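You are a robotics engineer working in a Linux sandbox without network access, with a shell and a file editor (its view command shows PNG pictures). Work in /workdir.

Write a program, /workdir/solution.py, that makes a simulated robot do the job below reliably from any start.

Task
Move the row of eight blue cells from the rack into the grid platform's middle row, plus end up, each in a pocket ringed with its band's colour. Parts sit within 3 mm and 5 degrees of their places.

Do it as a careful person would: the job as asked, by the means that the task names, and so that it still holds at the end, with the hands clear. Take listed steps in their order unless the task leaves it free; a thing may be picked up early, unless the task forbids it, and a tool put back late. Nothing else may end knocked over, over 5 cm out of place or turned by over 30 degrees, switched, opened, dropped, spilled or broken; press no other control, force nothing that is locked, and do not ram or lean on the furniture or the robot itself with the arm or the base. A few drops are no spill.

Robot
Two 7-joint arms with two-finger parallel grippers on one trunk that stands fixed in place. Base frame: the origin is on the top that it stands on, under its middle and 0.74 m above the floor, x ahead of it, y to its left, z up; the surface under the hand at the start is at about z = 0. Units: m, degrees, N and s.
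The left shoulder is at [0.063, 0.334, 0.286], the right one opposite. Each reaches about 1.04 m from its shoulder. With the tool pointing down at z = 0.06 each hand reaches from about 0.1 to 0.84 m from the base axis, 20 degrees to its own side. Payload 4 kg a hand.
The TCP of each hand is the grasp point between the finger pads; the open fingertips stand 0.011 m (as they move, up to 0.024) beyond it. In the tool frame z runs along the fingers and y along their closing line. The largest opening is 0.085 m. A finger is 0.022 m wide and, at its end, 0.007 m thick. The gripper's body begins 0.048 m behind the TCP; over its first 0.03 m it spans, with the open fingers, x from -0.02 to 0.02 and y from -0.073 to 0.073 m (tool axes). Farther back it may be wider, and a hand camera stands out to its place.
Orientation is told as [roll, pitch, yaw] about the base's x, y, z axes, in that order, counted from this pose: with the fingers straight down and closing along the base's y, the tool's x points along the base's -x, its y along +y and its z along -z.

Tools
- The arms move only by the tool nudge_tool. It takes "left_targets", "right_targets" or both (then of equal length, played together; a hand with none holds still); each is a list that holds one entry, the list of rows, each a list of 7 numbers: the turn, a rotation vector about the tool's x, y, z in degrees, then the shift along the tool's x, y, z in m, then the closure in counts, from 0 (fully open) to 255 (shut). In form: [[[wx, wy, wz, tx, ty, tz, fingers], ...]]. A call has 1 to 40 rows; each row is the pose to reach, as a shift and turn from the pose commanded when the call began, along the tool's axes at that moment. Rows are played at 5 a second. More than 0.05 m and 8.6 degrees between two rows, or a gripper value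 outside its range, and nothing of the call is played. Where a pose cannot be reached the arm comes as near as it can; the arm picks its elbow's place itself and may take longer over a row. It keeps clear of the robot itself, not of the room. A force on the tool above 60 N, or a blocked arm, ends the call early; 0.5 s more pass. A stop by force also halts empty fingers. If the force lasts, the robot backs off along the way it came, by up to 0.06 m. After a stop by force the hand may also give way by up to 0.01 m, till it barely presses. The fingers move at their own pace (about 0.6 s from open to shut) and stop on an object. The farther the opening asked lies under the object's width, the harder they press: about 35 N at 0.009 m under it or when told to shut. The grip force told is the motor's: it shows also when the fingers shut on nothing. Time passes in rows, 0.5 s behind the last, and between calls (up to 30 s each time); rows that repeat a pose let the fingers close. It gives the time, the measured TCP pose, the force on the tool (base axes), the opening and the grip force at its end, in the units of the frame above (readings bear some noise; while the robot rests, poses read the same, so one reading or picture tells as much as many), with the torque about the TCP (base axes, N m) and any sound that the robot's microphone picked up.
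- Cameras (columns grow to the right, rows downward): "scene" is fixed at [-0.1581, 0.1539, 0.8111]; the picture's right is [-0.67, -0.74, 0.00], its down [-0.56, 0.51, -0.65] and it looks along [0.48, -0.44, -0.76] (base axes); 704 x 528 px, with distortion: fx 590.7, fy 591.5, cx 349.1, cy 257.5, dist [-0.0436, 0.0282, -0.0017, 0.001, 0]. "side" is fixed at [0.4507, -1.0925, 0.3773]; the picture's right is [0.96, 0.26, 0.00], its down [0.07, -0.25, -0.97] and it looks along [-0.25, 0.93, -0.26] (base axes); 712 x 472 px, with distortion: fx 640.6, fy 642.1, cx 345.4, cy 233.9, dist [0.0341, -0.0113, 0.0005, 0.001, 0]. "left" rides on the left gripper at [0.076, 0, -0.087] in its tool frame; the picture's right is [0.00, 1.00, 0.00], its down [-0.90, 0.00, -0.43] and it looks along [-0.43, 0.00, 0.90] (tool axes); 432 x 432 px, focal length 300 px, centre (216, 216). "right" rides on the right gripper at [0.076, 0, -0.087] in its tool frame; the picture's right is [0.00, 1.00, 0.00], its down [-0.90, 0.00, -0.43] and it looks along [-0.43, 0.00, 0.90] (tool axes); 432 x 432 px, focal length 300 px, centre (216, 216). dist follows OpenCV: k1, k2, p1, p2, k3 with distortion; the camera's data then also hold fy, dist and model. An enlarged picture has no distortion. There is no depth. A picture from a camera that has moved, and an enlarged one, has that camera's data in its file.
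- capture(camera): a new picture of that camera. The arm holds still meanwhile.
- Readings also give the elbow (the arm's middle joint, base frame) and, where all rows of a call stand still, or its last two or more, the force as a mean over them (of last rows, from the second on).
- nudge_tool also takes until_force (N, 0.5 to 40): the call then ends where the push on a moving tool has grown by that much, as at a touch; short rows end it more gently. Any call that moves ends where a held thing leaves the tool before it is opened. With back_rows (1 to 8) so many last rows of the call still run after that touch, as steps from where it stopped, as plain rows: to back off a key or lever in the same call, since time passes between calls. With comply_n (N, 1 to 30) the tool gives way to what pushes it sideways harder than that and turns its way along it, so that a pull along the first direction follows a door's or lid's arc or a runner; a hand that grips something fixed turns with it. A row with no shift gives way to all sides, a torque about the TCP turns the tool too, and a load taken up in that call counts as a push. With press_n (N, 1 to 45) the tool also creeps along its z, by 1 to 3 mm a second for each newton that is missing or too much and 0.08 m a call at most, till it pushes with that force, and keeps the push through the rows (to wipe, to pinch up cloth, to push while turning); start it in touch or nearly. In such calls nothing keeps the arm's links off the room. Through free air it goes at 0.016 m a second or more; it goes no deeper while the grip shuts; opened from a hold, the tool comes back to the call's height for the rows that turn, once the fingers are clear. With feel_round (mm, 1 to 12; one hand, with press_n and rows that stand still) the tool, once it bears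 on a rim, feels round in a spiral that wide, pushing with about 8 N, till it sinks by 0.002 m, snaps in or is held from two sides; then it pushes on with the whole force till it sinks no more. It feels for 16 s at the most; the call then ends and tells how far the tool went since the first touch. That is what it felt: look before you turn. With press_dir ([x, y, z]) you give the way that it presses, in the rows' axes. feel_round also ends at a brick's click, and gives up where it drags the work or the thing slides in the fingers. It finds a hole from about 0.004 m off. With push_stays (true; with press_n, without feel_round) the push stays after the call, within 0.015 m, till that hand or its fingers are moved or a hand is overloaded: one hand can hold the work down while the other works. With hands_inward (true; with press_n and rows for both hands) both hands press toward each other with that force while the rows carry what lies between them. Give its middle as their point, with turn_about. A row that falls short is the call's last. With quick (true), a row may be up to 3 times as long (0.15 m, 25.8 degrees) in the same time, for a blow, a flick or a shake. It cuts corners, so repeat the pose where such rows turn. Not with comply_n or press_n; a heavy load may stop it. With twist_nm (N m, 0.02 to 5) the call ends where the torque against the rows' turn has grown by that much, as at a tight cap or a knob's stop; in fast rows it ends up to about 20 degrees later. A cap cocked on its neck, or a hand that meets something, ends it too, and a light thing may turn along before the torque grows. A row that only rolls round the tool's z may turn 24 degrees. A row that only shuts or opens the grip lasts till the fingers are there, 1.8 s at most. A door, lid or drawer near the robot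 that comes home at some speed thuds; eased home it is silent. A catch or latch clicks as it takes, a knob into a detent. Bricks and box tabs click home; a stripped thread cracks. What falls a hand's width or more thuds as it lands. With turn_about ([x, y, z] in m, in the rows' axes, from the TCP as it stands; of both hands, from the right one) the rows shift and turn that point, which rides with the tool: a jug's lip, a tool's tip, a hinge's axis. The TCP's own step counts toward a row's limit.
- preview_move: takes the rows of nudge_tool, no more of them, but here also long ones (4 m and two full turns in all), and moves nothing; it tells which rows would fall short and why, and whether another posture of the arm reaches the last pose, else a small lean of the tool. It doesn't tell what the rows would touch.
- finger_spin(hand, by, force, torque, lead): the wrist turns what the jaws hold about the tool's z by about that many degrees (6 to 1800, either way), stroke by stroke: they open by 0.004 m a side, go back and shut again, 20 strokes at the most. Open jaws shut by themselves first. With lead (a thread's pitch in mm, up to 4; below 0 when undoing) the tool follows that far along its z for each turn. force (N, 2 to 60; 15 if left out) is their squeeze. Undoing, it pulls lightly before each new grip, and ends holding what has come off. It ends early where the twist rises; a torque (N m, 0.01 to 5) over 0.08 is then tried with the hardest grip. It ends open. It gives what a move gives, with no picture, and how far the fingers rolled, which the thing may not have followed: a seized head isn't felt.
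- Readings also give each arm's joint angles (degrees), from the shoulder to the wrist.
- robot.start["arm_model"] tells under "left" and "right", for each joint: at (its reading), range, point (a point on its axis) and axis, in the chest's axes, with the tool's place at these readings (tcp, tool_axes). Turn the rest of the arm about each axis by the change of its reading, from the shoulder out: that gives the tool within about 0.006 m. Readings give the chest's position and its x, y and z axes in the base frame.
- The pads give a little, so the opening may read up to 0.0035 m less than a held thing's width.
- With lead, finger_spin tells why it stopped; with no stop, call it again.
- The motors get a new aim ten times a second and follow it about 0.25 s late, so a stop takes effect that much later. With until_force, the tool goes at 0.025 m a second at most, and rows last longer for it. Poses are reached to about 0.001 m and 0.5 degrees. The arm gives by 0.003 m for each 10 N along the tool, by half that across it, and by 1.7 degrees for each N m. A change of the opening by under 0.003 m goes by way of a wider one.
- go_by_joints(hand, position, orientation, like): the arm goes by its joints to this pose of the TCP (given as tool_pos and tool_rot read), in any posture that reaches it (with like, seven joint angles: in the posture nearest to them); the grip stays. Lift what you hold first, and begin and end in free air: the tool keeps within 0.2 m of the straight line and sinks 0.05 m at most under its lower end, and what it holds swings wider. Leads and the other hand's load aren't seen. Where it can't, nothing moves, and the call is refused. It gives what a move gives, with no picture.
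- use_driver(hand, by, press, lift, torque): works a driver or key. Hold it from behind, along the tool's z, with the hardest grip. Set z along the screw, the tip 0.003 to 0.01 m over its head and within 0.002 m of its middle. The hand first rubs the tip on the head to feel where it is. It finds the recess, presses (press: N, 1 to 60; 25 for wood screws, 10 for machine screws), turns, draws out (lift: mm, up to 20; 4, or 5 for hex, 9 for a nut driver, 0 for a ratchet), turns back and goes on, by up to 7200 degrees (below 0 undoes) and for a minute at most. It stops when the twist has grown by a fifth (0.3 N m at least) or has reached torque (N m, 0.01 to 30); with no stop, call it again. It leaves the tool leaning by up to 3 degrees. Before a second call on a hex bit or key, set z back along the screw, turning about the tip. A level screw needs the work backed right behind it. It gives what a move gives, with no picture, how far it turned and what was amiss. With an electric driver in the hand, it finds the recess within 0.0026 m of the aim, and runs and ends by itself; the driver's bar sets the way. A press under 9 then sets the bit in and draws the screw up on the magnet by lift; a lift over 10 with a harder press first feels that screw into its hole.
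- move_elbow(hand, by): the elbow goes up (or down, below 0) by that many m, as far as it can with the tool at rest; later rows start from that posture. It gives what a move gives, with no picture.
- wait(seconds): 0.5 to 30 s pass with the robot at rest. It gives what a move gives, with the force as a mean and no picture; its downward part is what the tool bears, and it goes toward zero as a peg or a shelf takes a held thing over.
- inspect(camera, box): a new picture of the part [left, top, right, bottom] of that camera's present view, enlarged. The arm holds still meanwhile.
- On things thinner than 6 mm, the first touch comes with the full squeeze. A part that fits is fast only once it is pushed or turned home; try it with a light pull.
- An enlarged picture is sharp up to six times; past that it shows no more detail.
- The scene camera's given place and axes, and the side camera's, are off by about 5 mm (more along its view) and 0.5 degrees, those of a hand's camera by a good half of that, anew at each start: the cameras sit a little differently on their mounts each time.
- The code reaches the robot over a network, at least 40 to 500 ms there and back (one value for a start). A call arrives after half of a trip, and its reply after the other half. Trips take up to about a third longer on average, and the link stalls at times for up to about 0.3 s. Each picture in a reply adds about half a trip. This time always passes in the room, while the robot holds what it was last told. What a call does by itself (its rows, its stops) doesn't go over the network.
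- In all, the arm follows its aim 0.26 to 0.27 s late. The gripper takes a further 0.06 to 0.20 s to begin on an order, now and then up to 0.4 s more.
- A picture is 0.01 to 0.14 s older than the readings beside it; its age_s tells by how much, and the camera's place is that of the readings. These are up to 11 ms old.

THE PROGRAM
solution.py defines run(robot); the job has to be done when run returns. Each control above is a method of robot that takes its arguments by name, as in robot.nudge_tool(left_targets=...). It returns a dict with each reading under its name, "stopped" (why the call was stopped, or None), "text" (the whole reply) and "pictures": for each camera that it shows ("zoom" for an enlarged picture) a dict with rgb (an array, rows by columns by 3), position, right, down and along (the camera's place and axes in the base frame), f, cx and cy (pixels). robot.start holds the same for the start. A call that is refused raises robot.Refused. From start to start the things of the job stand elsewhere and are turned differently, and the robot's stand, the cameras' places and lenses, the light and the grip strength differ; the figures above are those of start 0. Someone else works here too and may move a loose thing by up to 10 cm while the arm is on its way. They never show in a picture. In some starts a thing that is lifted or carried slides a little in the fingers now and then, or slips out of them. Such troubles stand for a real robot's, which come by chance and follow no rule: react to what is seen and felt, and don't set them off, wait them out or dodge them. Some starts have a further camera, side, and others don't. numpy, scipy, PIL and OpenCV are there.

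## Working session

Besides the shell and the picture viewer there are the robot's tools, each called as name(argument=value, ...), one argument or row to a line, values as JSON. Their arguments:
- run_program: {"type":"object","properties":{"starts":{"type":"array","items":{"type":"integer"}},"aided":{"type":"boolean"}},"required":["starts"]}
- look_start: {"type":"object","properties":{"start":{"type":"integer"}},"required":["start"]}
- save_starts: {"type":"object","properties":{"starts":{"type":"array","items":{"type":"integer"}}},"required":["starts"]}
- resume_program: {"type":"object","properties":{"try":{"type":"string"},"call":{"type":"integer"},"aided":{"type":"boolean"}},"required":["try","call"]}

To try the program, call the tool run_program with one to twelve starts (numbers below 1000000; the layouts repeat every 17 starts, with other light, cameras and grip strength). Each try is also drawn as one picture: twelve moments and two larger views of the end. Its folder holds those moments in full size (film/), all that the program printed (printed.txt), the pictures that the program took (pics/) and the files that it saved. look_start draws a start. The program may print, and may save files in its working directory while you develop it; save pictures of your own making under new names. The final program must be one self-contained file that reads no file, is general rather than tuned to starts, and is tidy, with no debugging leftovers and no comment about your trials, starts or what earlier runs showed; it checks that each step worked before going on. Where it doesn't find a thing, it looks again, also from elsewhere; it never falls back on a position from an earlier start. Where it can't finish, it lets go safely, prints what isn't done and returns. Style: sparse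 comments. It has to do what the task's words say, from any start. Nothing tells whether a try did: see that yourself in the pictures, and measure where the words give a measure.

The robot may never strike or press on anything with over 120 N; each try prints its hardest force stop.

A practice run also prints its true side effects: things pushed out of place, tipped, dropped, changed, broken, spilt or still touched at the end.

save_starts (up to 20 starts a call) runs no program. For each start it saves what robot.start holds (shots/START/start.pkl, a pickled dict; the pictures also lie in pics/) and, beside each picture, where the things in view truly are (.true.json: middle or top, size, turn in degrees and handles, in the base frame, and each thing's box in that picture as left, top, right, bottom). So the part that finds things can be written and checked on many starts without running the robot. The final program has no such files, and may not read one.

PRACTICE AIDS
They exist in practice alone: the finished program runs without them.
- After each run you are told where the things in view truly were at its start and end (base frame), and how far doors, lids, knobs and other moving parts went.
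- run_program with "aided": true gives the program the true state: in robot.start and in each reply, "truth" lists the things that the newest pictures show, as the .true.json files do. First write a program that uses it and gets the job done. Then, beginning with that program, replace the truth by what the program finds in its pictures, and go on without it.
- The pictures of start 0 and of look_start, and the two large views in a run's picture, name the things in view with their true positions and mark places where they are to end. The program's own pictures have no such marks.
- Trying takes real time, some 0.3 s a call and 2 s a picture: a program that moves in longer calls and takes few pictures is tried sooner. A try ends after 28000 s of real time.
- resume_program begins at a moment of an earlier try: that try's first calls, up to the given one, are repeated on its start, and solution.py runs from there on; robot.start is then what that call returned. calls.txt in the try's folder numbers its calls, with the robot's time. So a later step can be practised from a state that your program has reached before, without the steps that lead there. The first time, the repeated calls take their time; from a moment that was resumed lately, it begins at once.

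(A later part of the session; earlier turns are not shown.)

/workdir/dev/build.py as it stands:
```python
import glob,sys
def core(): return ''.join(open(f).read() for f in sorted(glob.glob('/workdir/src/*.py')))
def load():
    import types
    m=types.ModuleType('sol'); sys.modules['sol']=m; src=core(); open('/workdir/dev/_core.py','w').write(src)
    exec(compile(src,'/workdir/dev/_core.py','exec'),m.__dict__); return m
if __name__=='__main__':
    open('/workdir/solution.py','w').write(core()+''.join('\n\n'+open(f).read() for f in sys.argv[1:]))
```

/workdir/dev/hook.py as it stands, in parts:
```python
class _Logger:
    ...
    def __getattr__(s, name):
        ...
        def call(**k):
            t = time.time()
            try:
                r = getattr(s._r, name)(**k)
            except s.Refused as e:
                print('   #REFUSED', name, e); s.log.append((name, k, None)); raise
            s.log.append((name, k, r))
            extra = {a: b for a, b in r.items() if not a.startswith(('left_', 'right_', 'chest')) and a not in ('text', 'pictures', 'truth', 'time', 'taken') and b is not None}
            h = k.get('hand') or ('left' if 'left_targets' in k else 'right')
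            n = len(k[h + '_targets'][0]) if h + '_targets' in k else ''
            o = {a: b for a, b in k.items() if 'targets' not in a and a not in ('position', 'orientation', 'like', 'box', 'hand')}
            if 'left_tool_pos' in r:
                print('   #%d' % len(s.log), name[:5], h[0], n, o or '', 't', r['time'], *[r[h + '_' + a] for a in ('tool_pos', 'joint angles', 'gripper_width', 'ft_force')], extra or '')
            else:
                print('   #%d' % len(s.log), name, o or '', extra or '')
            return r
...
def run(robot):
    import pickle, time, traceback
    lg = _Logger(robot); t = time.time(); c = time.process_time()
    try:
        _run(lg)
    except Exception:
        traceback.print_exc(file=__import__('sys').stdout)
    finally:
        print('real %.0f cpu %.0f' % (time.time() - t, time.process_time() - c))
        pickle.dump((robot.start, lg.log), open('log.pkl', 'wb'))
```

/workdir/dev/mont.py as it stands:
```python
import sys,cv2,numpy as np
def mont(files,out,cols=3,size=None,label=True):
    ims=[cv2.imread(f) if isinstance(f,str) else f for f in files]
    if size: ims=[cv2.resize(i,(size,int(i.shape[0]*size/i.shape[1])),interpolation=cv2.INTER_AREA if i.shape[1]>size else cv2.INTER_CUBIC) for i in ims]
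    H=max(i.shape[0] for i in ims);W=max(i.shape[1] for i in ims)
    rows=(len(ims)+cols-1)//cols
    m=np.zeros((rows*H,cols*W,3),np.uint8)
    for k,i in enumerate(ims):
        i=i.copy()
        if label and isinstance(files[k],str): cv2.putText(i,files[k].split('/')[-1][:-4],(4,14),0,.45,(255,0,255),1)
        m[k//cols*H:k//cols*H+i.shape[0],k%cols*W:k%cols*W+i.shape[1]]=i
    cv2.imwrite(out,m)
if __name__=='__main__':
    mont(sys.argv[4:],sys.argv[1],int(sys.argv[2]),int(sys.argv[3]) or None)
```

```bash
cd /workdir; python3 - <<'E'
s=open('dev/hook.py').read()
s=s.replace("print('   #REFUSED'","_trace('   #REFUSED'").replace("print('   #%d'","_trace('   #%d'")
s="""_lines, _print = [], print


def _trace(*a):
    _lines.append(' '.join(map(str, a)))


def print(*a):
    _trace(*a); _print(*a)


"""+s.replace("traceback.print_exc(file=__import__('sys').stdout)","print(traceback.format_exc())")
s=s.replace("if not a.startswith(('left_', 'right_', 'chest'))","if not a.startswith(('left_', 'right_', 'chest')) and 'joints allow' not in a")
s+="        open('trace.txt', 'w').write('\\n'.join(_lines) + '\\n')\n"
open('dev/hook.py','w').write(s)
s=open('dev/survey_only.py').read()
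s=s.replace("print(","_trace(")
open('dev/survey_only.py','w').write(s)
E
python3 dev/build.py dev/survey_only.py dev/hook.py; ls runs/006_start0/pics; python3 dev/mont.py view/a.png 4 0 $(ls runs/006_start0/pics/*right.png | tail -7) runs/006_start15/pics/012_right.png $(ls runs/006_start7/pics/*left.png | tail -4)
```

```text
000_left.json
000_left.png
000_right.json
000_right.png
000_scene.json
000_scene.png
000_side.json
000_side.png
005_right.json
005_right.png
008_right.json
008_right.png
010_right.json
010_right.png
013_right.json
013_right.png
014_scene.json
014_scene.png
016_right.json
016_right.png
019_right.json
019_right.png
021_right.json
021_right.png[ WARN:0@0.250] global loadsave.cpp:275 findDecoder imread_('runs/006_start15/pics/012_right.png'): can't open/read file: check file path/integrity
Traceback (most recent call last):
  File "/workdir/dev/mont.py", line 14, in <module>
    mont(sys.argv[4:],sys.argv[1],int(sys.argv[2]),int(sys.argv[3]) or None)
    ~~~~^^^^^^^^^^^^^^^^^^^^^^^^^^^^^^^^^^^^^^^^^^^^^^^^^^^^^^^^^^^^^^^^^^^^
  File "/workdir/dev/mont.py", line 5, in mont
    H=max(i.shape[0] for i in ims);W=max(i.shape[1] for i in ims)
  File "/workdir/dev/mont.py", line 5, in <genexpr>
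    H=max(i.shape[0] for i in ims);W=max(i.shape[1] for i in ims)
          ^^^^^^^
AttributeError: 'NoneType' object has no attribute 'shape'
```

View /workdir/view/a.png

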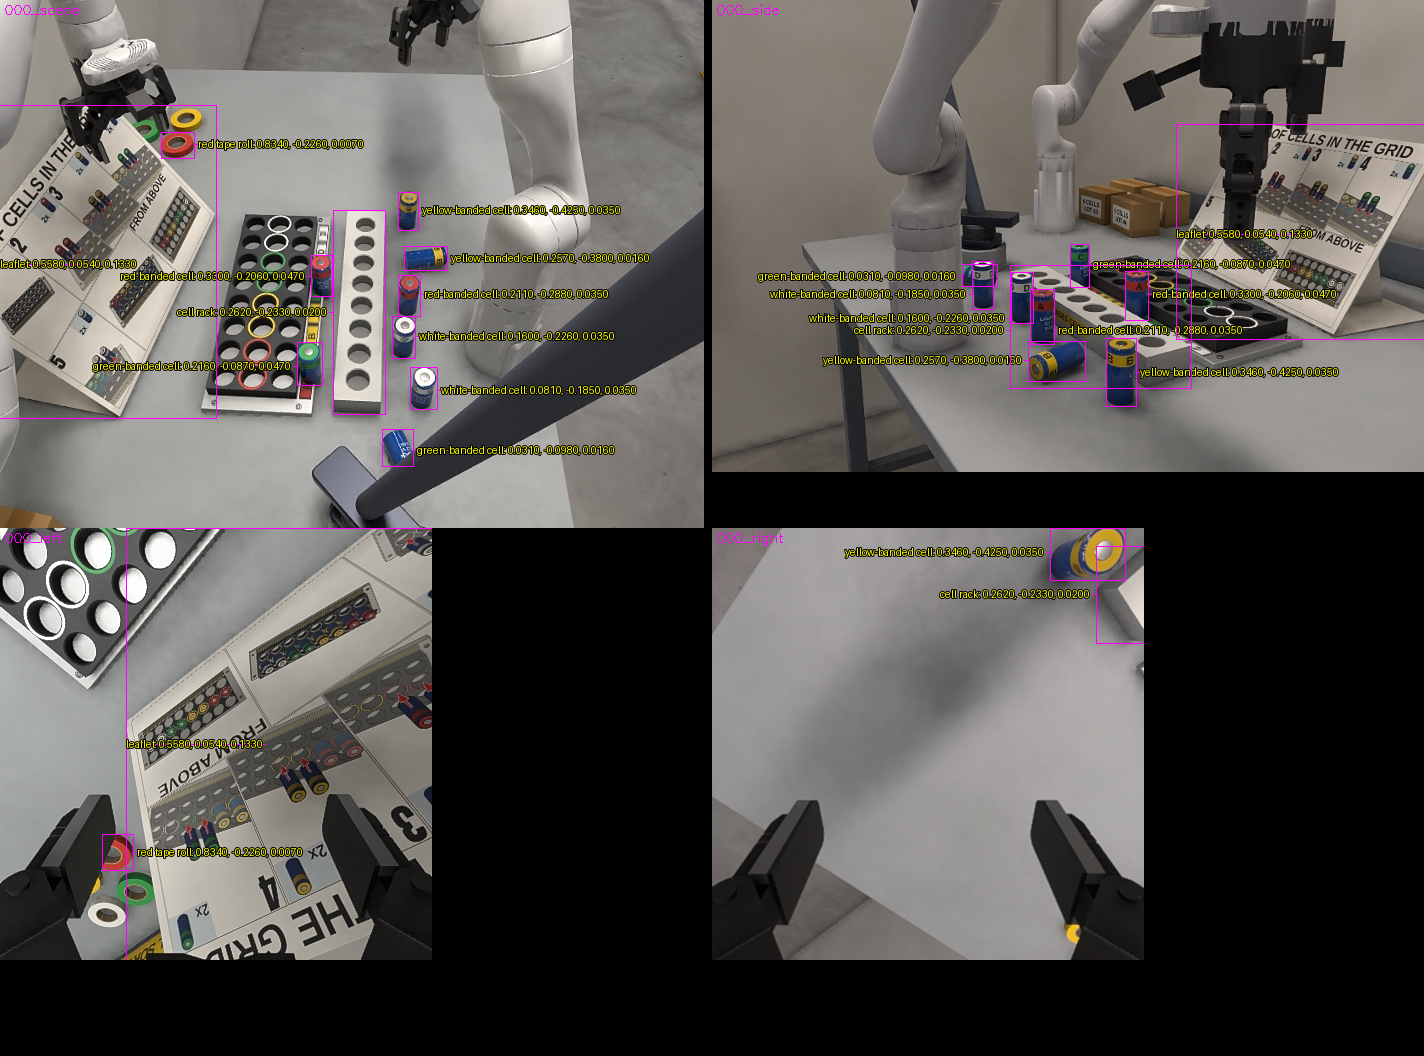

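```bash
cd /workdir; python3 dev/mont.py view/a.png 4 0 $(ls runs/006_start0/pics/*right.png | tail -7) $(ls runs/006_start15/pics/*right.png | tail -3 | head -1) $(ls runs/006_start7/pics/*left.png | tail -4)
```

```text
(no output)
```

View /workdir/view/a.png

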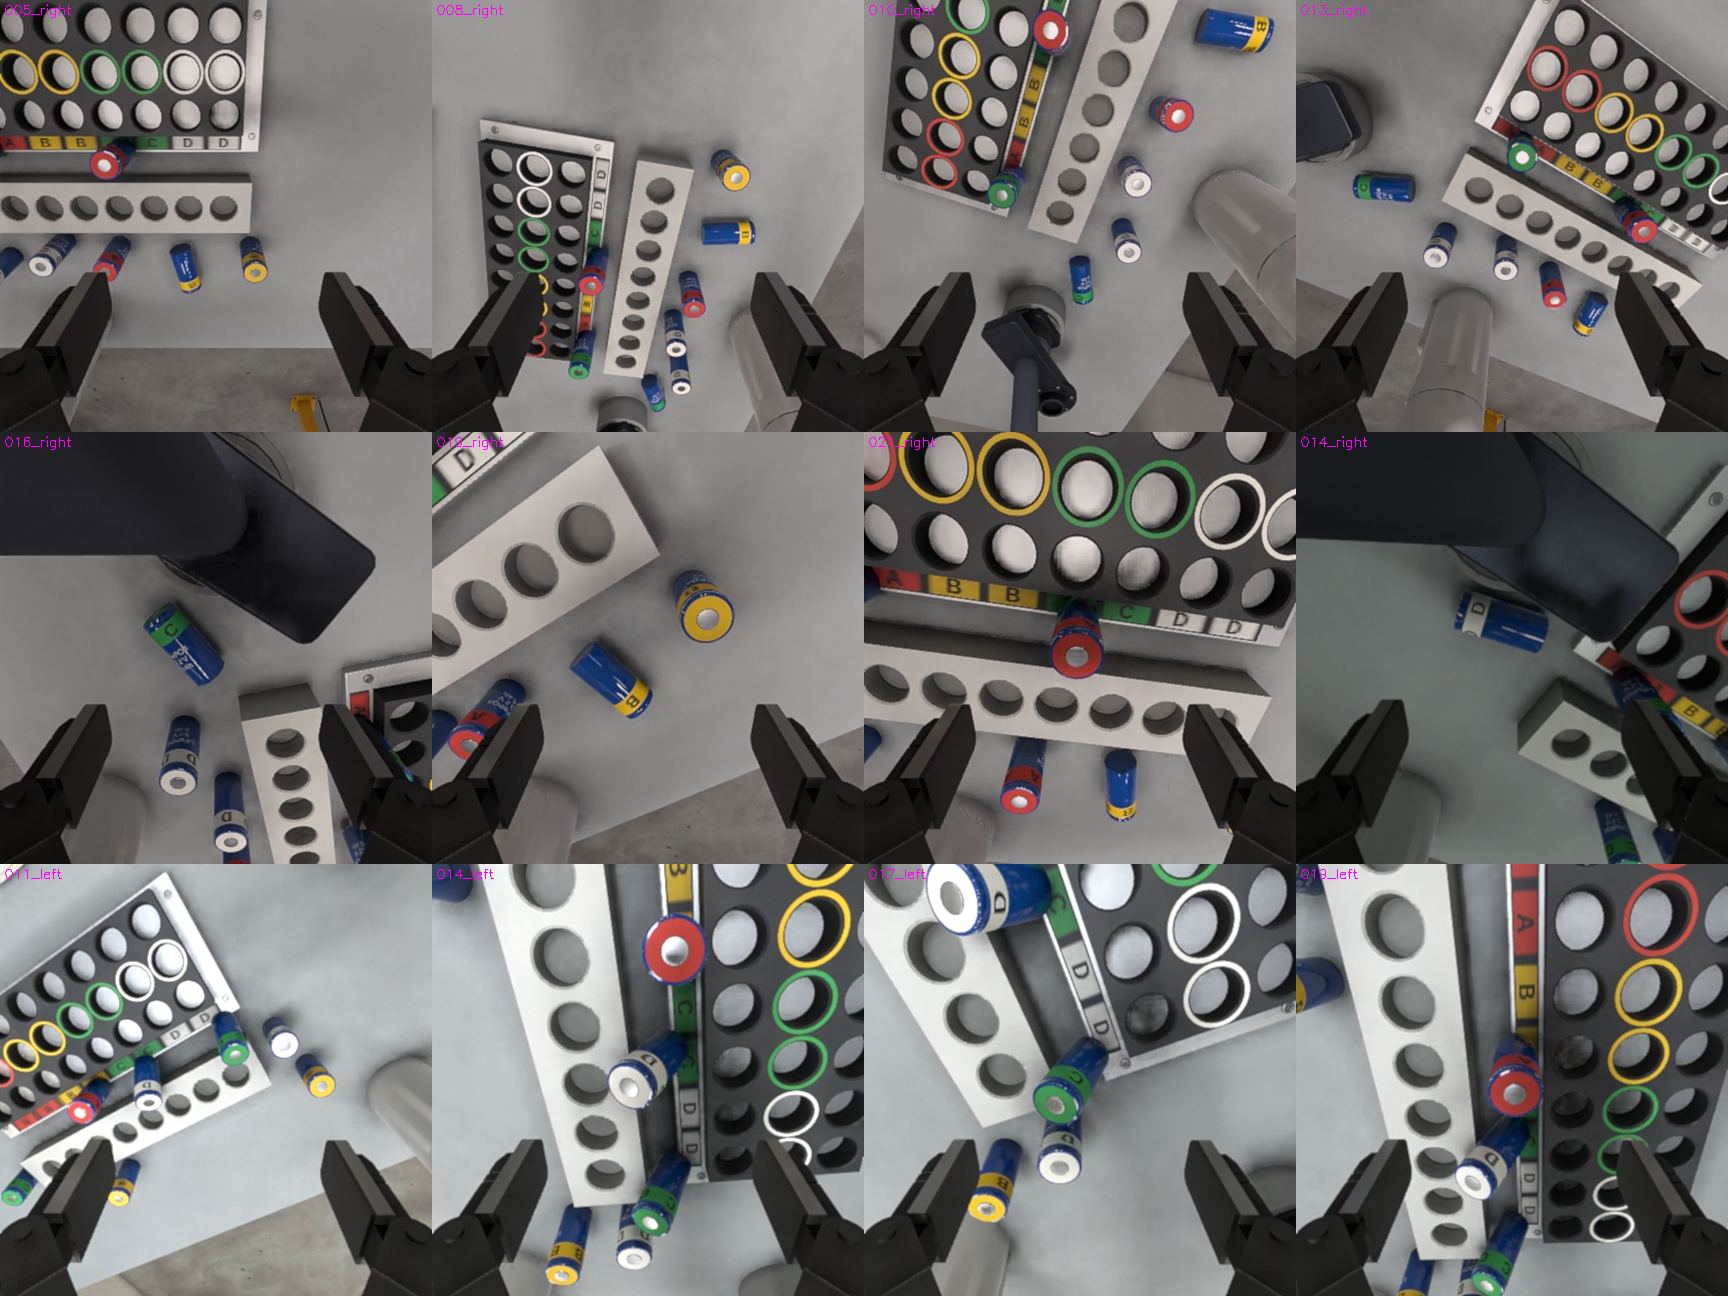

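run_program(
  starts=[18,19,20,21,22,23,25],
  aided=true,
)

```text
start 18: the program ran to its end; ended at 31 s after 17 calls; force stops 0; side effects: none; picture: runs/007_start18/film.png
truly, at the start (base frame, m): green-banded cell middle [0.43, 0.081, 0.044], turned 42.0 degrees; red-banded cell middle [0.265, 0.224, 0.035], turned -38.0 degrees; white-banded cell middle [0.184, 0.217, 0.035], turned -169.0 degrees; yellow-banded cell middle [0.344, 0.184, 0.035], turned 42.0 degrees; white-banded cell middle [0.078, 0.196, 0.035], turned -109.0 degrees; red-banded cell middle [0.538, 0.173, 0.035], turned 59.0 degrees; green-banded cell middle [0.348, 0.08, 0.044], turned 162.0 degrees; yellow-banded cell middle [0.259, 0.063, 0.047], turned -77.0 degrees; cell rack middle [0.3, 0.131, 0.02], turned -180.0 degrees; leaflet middle [0.415, -0.3, 0.133], turned -163.0 degrees
truly, at the end (base frame, m): green-banded cell middle [0.43, 0.081, 0.044], turned 42.0 degrees; red-banded cell middle [0.265, 0.224, 0.035], turned -38.0 degrees; white-banded cell middle [0.184, 0.217, 0.035], turned -169.0 degrees; yellow-banded cell middle [0.344, 0.184, 0.035], turned 42.0 degrees; white-banded cell middle [0.078, 0.196, 0.035], turned -109.0 degrees; red-banded cell middle [0.538, 0.173, 0.035], turned 59.0 degrees; green-banded cell middle [0.348, 0.08, 0.044], turned 162.0 degrees; yellow-banded cell middle [0.259, 0.063, 0.047], turned -77.0 degrees; cell rack middle [0.3, 0.131, 0.02], turned -180.0 degrees; leaflet middle [0.415, -0.3, 0.133], turned -163.0 degrees
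real 52 cpu 1

start 19: the program ran to its end; ended at 31 s after 17 calls; force stops 0; side effects: none; picture: runs/007_start19/film.png
truly, at the start (base frame, m): green-banded cell middle [0.189, -0.229, 0.035], turned -125.0 degrees; red-banded cell middle [0.328, -0.226, 0.035], turned -14.0 degrees; white-banded cell middle [0.391, -0.081, 0.044], turned 80.0 degrees; yellow-banded cell middle [0.308, -0.08, 0.044], turned -95.0 degrees; white-banded cell middle [0.218, -0.06, 0.047], turned 73.0 degrees; red-banded cell middle [0.39, -0.194, 0.035], turned 104.0 degrees; green-banded cell middle [0.259, -0.229, 0.035], turned 123.0 degrees; yellow-banded cell middle [0.503, -0.191, 0.035], turned 13.0 degrees; leaflet middle [0.426, 0.23, 0.133], turned -2.0 degrees; cell rack middle [0.3, -0.131, 0.02], turned 0.0 degrees; red tape roll middle [0.7, 0.28, 0.007], turned 0.0 degrees
truly, at the end (base frame, m): green-banded cell middle [0.189, -0.229, 0.035], turned -125.0 degrees; red-banded cell middle [0.328, -0.226, 0.035], turned -14.0 degrees; white-banded cell middle [0.391, -0.081, 0.044], turned 80.0 degrees; yellow-banded cell middle [0.308, -0.08, 0.044], turned -95.0 degrees; white-banded cell middle [0.218, -0.06, 0.047], turned 73.0 degrees; red-banded cell middle [0.39, -0.194, 0.035], turned 104.0 degrees; green-banded cell middle [0.259, -0.229, 0.035], turned 123.0 degrees; yellow-banded cell middle [0.503, -0.191, 0.035], turned 13.0 degrees; cell rack middle [0.3, -0.131, 0.02], turned 0.0 degrees; leaflet middle [0.426, 0.23, 0.133], turned -2.0 degrees
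real 54 cpu 1

start 20: the program ran to its end; ended at 36 s after 17 calls; force stops 0; side effects: none; picture: runs/007_start20/film.png
truly, at the start (base frame, m): green-banded cell middle [0.24, 0.212, 0.044], turned 65.0 degrees; red-banded cell middle [0.191, 0.346, 0.035], turned -153.0 degrees; white-banded cell middle [0.442, 0.422, 0.035], turned -1.0 degrees; yellow-banded cell middle [0.339, 0.504, 0.035], turned -73.0 degrees; white-banded cell middle [0.177, 0.116, 0.047], turned 114.0 degrees; red-banded cell middle [0.272, 0.402, 0.035], turned 118.0 degrees; green-banded cell middle [0.314, 0.263, 0.047], turned 36.0 degrees; yellow-banded cell middle [0.149, 0.306, 0.035], turned -41.0 degrees; leaflet middle [0.574, 0.04, 0.133], turned -140.0 degrees; cell rack middle [0.261, 0.304, 0.02], turned -135.0 degrees
truly, at the end (base frame, m): green-banded cell middle [0.24, 0.212, 0.044], turned 65.0 degrees; red-banded cell middle [0.191, 0.346, 0.035], turned -153.0 degrees; white-banded cell middle [0.442, 0.422, 0.035], turned -1.0 degrees; yellow-banded cell middle [0.339, 0.504, 0.035], turned -73.0 degrees; white-banded cell middle [0.177, 0.116, 0.047], turned 114.0 degrees; red-banded cell middle [0.272, 0.402, 0.035], turned 118.0 degrees; green-banded cell middle [0.314, 0.263, 0.047], turned 36.0 degrees; yellow-banded cell middle [0.149, 0.306, 0.035], turned -41.0 degrees; cell rack middle [0.261, 0.304, 0.02], turned -135.0 degrees; leaflet middle [0.574, 0.04, 0.133], turned -140.0 degrees
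real 50 cpu 2

start 21: the program ran to its end; ended at 31 s after 17 calls; force stops 0; side effects: none; picture: runs/007_start21/film.png
truly, at the start (base frame, m): green-banded cell middle [0.339, 0.43, 0.035], turned 89.0 degrees; red-banded cell middle [0.301, 0.358, 0.035], turned 59.0 degrees; white-banded cell middle [0.422, 0.298, 0.047], turned -97.0 degrees; yellow-banded cell middle [0.409, 0.472, 0.035], turned -37.0 degrees; white-banded cell middle [0.277, 0.179, 0.044], turned 59.0 degrees; red-banded cell middle [0.355, 0.256, 0.045], turned -129.0 degrees; green-banded cell middle [0.159, 0.196, 0.035], turned -23.0 degrees; yellow-banded cell middle [0.213, 0.309, 0.035], turned -117.0 degrees; leaflet middle [0.631, -0.037, 0.133], turned -124.0 degrees; cell rack middle [0.332, 0.304, 0.02], turned -135.0 degrees; red tape roll middle [0.339, -0.269, 0.007], turned -135.0 degrees
truly, at the end (base frame, m): green-banded cell middle [0.339, 0.43, 0.035], turned 89.0 degrees; red-banded cell middle [0.301, 0.358, 0.035], turned 59.0 degrees; white-banded cell middle [0.422, 0.298, 0.047], turned -97.0 degrees; yellow-banded cell middle [0.409, 0.472, 0.035], turned -37.0 degrees; white-banded cell middle [0.277, 0.179, 0.044], turned 59.0 degrees; red-banded cell middle [0.355, 0.256, 0.045], turned -129.0 degrees; green-banded cell middle [0.159, 0.196, 0.035], turned -23.0 degrees; yellow-banded cell middle [0.213, 0.309, 0.035], turned -117.0 degrees; cell rack middle [0.332, 0.304, 0.02], turned -135.0 degrees; leaflet middle [0.631, -0.037, 0.133], turned -124.0 degrees; red tape roll middle [0.339, -0.269, 0.007], turned -135.0 degrees
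real 52 cpu 1

start 22: the program ran to its end; ended at 34 s after 16 calls; force stops 0; side effects: none; picture: runs/007_start22/film.png
truly, at the start (base frame, m): green-banded cell middle [0.44, 0.354, 0.035], turned -52.0 degrees; red-banded cell middle [0.261, 0.313, 0.035], turned 60.0 degrees; white-banded cell middle [0.397, 0.397, 0.035], turned 28.0 degrees; yellow-banded cell middle [0.293, 0.373, 0.035], turned 51.0 degrees; white-banded cell middle [0.223, 0.276, 0.035], turned 141.0 degrees; red-banded cell middle [0.279, 0.149, 0.047], turned 169.0 degrees; green-banded cell middle [0.062, 0.11, 0.035], turned -88.0 degrees; yellow-banded cell middle [0.151, 0.206, 0.035], turned 45.0 degrees; leaflet middle [0.53, -0.15, 0.133], turned -138.0 degrees; cell rack middle [0.262, 0.233, 0.02], turned -135.0 degrees
truly, at the end (base frame, m): green-banded cell middle [0.44, 0.354, 0.035], turned -52.0 degrees; red-banded cell middle [0.261, 0.313, 0.035], turned 60.0 degrees; white-banded cell middle [0.397, 0.397, 0.035], turned 28.0 degrees; yellow-banded cell middle [0.293, 0.373, 0.035], turned 51.0 degrees; white-banded cell middle [0.223, 0.276, 0.035], turned 141.0 degrees; red-banded cell middle [0.279, 0.149, 0.047], turned 169.0 degrees; green-banded cell middle [0.062, 0.11, 0.035], turned -88.0 degrees; yellow-banded cell middle [0.151, 0.206, 0.035], turned 45.0 degrees; cell rack middle [0.262, 0.233, 0.02], turned -135.0 degrees; leaflet middle [0.53, -0.15, 0.133], turned -138.0 degrees
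real 50 cpu 2

start 23: the program ran to its end; ended at 35 s after 17 calls; force stops 0; side effects: none; picture: runs/007_start23/film.png
truly, at the start (base frame, m): green-banded cell middle [0.165, -0.131, 0.043], turned -39.0 degrees; red-banded cell middle [0.47, -0.27, 0.035], turned 76.0 degrees; white-banded cell middle [0.187, -0.261, 0.035], turned -143.0 degrees; yellow-banded cell middle [0.348, -0.109, 0.047], turned 56.0 degrees; white-banded cell middle [0.266, -0.131, 0.044], turned -81.0 degrees; red-banded cell middle [0.424, -0.13, 0.044], turned -16.0 degrees; green-banded cell middle [0.245, -0.268, 0.035], turned -161.0 degrees; yellow-banded cell middle [0.378, -0.278, 0.035], turned 68.0 degrees; cell rack middle [0.35, -0.181, 0.02], turned 0.0 degrees; leaflet middle [0.445, 0.217, 0.133], turned -2.0 degrees
truly, at the end (base frame, m): green-banded cell middle [0.165, -0.131, 0.043], turned -39.0 degrees; red-banded cell middle [0.47, -0.27, 0.035], turned 76.0 degrees; white-banded cell middle [0.187, -0.261, 0.035], turned -143.0 degrees; yellow-banded cell middle [0.348, -0.109, 0.047], turned 56.0 degrees; white-banded cell middle [0.266, -0.131, 0.044], turned -81.0 degrees; red-banded cell middle [0.424, -0.13, 0.044], turned -16.0 degrees; green-banded cell middle [0.245, -0.268, 0.035], turned -161.0 degrees; yellow-banded cell middle [0.378, -0.278, 0.035], turned 68.0 degrees; cell rack middle [0.35, -0.181, 0.02], turned 0.0 degrees; leaflet middle [0.445, 0.217, 0.133], turned -2.0 degrees; cell carton middle [-0.075, 0.22, 0.039], turned -7.0 degrees
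real 49 cpu 1

start 25: the program ran to its end; ended at 33 s after 17 calls; force stops 0; side effects: none; picture: runs/007_start25/film.png
truly, at the start (base frame, m): green-banded cell middle [0.281, -0.13, 0.044], turned 114.0 degrees; red-banded cell middle [0.407, -0.254, 0.035], turned 99.0 degrees; white-banded cell middle [0.176, -0.246, 0.035], turned 66.0 degrees; yellow-banded cell middle [0.274, -0.266, 0.035], turned -16.0 degrees; white-banded cell middle [0.142, -0.138, 0.035], turned 62.0 degrees; red-banded cell middle [0.221, -0.131, 0.044], turned 45.0 degrees; green-banded cell middle [0.54, -0.237, 0.035], turned -123.0 degrees; yellow-banded cell middle [0.461, -0.274, 0.035], turned -75.0 degrees; leaflet middle [0.437, 0.198, 0.133], turned 6.0 degrees; cell rack middle [0.35, -0.18, 0.02], turned 0.0 degrees
truly, at the end (base frame, m): green-banded cell middle [0.281, -0.13, 0.044], turned 114.0 degrees; red-banded cell middle [0.407, -0.254, 0.035], turned 99.0 degrees; white-banded cell middle [0.176, -0.246, 0.035], turned 66.0 degrees; yellow-banded cell middle [0.274, -0.266, 0.035], turned -16.0 degrees; white-banded cell middle [0.142, -0.138, 0.035], turned 62.0 degrees; red-banded cell middle [0.221, -0.131, 0.044], turned 45.0 degrees; green-banded cell middle [0.54, -0.237, 0.035], turned -123.0 degrees; yellow-banded cell middle [0.461, -0.274, 0.035], turned -75.0 degrees; cell rack middle [0.35, -0.18, 0.02], turned 0.0 degrees; leaflet middle [0.437, 0.198, 0.133], turned 6.0 degrees
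real 54 cpu 1
```

run_program(
  starts=[26,30,31,17],
  aided=true,
)

```text
start 26: the program ran to its end; ended at 31 s after 17 calls; force stops 0; side effects: none; picture: runs/008_start26/film.png
truly, at the start (base frame, m): green-banded cell middle [0.075, -0.099, 0.035], turned 116.0 degrees; red-banded cell middle [0.286, -0.211, 0.035], turned 36.0 degrees; white-banded cell middle [0.091, -0.203, 0.035], turned 48.0 degrees; yellow-banded cell middle [0.37, -0.202, 0.035], turned 155.0 degrees; white-banded cell middle [0.339, -0.063, 0.047], turned -96.0 degrees; red-banded cell middle [0.51, -0.157, 0.035], turned 30.0 degrees; green-banded cell middle [0.236, -0.08, 0.044], turned -58.0 degrees; yellow-banded cell middle [0.454, -0.13, 0.053], turned 14.0 degrees; cell rack middle [0.3, -0.13, 0.02], turned 0.0 degrees; leaflet middle [0.418, 0.347, 0.133], turned -5.0 degrees
truly, at the end (base frame, m): green-banded cell middle [0.075, -0.099, 0.035], turned 116.0 degrees; red-banded cell middle [0.286, -0.211, 0.035], turned 36.0 degrees; white-banded cell middle [0.091, -0.203, 0.035], turned 48.0 degrees; yellow-banded cell middle [0.37, -0.202, 0.035], turned 155.0 degrees; white-banded cell middle [0.339, -0.063, 0.047], turned -96.0 degrees; red-banded cell middle [0.51, -0.157, 0.035], turned 30.0 degrees; green-banded cell middle [0.236, -0.08, 0.044], turned -58.0 degrees; yellow-banded cell middle [0.454, -0.13, 0.053], turned 14.0 degrees; cell rack middle [0.3, -0.13, 0.02], turned 0.0 degrees; leaflet middle [0.418, 0.347, 0.133], turned -5.0 degrees
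real 45 cpu 2

start 30: the program ran to its end; ended at 32 s after 17 calls; force stops 0; side effects: none; picture: runs/008_start30/film.png
truly, at the start (base frame, m): green-banded cell middle [0.312, -0.39, 0.035], turned -157.0 degrees; red-banded cell middle [0.118, -0.162, 0.035], turned -50.0 degrees; white-banded cell middle [0.213, -0.267, 0.035], turned 75.0 degrees; yellow-banded cell middle [0.092, -0.051, 0.035], turned 47.0 degrees; white-banded cell middle [0.436, -0.412, 0.035], turned -95.0 degrees; red-banded cell middle [0.247, -0.149, 0.044], turned 110.0 degrees; green-banded cell middle [0.274, -0.337, 0.035], turned 54.0 degrees; yellow-banded cell middle [0.371, -0.342, 0.053], turned -31.0 degrees; leaflet middle [0.555, 0.119, 0.133], turned -56.0 degrees; cell rack middle [0.262, -0.233, 0.02], turned -45.0 degrees
truly, at the end (base frame, m): green-banded cell middle [0.312, -0.39, 0.035], turned -157.0 degrees; red-banded cell middle [0.118, -0.162, 0.035], turned -50.0 degrees; white-banded cell middle [0.213, -0.267, 0.035], turned 75.0 degrees; yellow-banded cell middle [0.092, -0.051, 0.035], turned 47.0 degrees; white-banded cell middle [0.436, -0.412, 0.035], turned -95.0 degrees; red-banded cell middle [0.247, -0.149, 0.044], turned 110.0 degrees; green-banded cell middle [0.274, -0.337, 0.035], turned 54.0 degrees; yellow-banded cell middle [0.371, -0.342, 0.053], turned -31.0 degrees; cell rack middle [0.262, -0.233, 0.02], turned -45.0 degrees; leaflet middle [0.555, 0.119, 0.133], turned -56.0 degrees
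real 42 cpu 2

start 31: the program ran to its end; ended at 30 s after 17 calls; force stops 0; side effects: none; picture: runs/008_start31/film.png
truly, at the start (base frame, m): green-banded cell middle [0.523, 0.46, 0.035], turned -75.0 degrees; red-banded cell middle [0.328, 0.393, 0.035], turned 111.0 degrees; white-banded cell middle [0.275, 0.327, 0.035], turned -64.0 degrees; yellow-banded cell middle [0.459, 0.36, 0.044], turned 82.0 degrees; white-banded cell middle [0.207, 0.308, 0.035], turned 58.0 degrees; red-banded cell middle [0.395, 0.21, 0.047], turned -175.0 degrees; green-banded cell middle [0.156, 0.262, 0.035], turned 51.0 degrees; yellow-banded cell middle [0.143, 0.195, 0.035], turned -55.0 degrees; leaflet middle [0.621, 0.01, 0.133], turned -127.0 degrees; cell rack middle [0.332, 0.304, 0.02], turned -135.0 degrees; red tape roll middle [0.339, -0.269, 0.007], turned -135.0 degrees; yellow tape roll middle [0.279, -0.329, 0.007], turned -135.0 degrees; green tape roll middle [0.371, -0.357, 0.007], turned -135.0 degrees
truly, at the end (base frame, m): green-banded cell middle [0.523, 0.46, 0.035], turned -75.0 degrees; red-banded cell middle [0.328, 0.393, 0.035], turned 111.0 degrees; white-banded cell middle [0.275, 0.327, 0.035], turned -64.0 degrees; yellow-banded cell middle [0.459, 0.36, 0.044], turned 82.0 degrees; white-banded cell middle [0.207, 0.308, 0.035], turned 58.0 degrees; red-banded cell middle [0.395, 0.21, 0.047], turned -175.0 degrees; green-banded cell middle [0.156, 0.262, 0.035], turned 51.0 degrees; yellow-banded cell middle [0.143, 0.195, 0.035], turned -55.0 degrees; cell rack middle [0.332, 0.304, 0.02], turned -135.0 degrees; red tape roll middle [0.339, -0.269, 0.007], turned -135.0 degrees; cell carton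 middle [0.916, 0.322, 0.039], turned -142.0 degrees; leaflet middle [0.621, 0.01, 0.133], turned -127.0 degrees
real 38 cpu 1

start 17: the program ran to its end; ended at 38 s after 17 calls; force stops 0; side effects: none; picture: runs/008_start17/film.png
truly, at the start (base frame, m): green-banded cell middle [0.031, -0.098, 0.016], turned 70.0 degrees; red-banded cell middle [0.211, -0.288, 0.035], turned 54.0 degrees; white-banded cell middle [0.081, -0.185, 0.035], turned -144.0 degrees; yellow-banded cell middle [0.346, -0.425, 0.035], turned 93.0 degrees; white-banded cell middle [0.16, -0.226, 0.035], turned 92.0 degrees; red-banded cell middle [0.33, -0.206, 0.047], turned -110.0 degrees; green-banded cell middle [0.216, -0.087, 0.047], turned 68.0 degrees; yellow-banded cell middle [0.257, -0.38, 0.016], turned -33.0 degrees; leaflet middle [0.558, 0.054, 0.133], turned -53.0 degrees; cell rack middle [0.262, -0.233, 0.02], turned -45.0 degrees; cell carton middle [0.244, 0.35, 0.039], turned -52.0 degrees
truly, at the end (base frame, m): green-banded cell middle [0.031, -0.098, 0.016], turned 70.0 degrees; red-banded cell middle [0.211, -0.288, 0.035], turned 54.0 degrees; white-banded cell middle [0.081, -0.185, 0.035], turned -144.0 degrees; yellow-banded cell middle [0.346, -0.425, 0.035], turned 93.0 degrees; white-banded cell middle [0.16, -0.226, 0.035], turned 92.0 degrees; red-banded cell middle [0.33, -0.206, 0.047], turned -110.0 degrees; green-banded cell middle [0.216, -0.087, 0.047], turned 68.0 degrees; yellow-banded cell middle [0.257, -0.38, 0.016], turned -33.0 degrees; cell rack middle [0.262, -0.233, 0.02], turned -45.0 degrees; leaflet middle [0.558, 0.054, 0.133], turned -53.0 degrees
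real 44 cpu 1
```

```bash
cd /workdir; P=runs/004_start2/pics; python3 dev/mont.py view/a.png 3 576 $P/066_right.png $P/067_zoom.png $P/073_zoom.png $P/019_zoom.png $P/026_zoom.png $P/078_right.png
```

```text
(no output)
```

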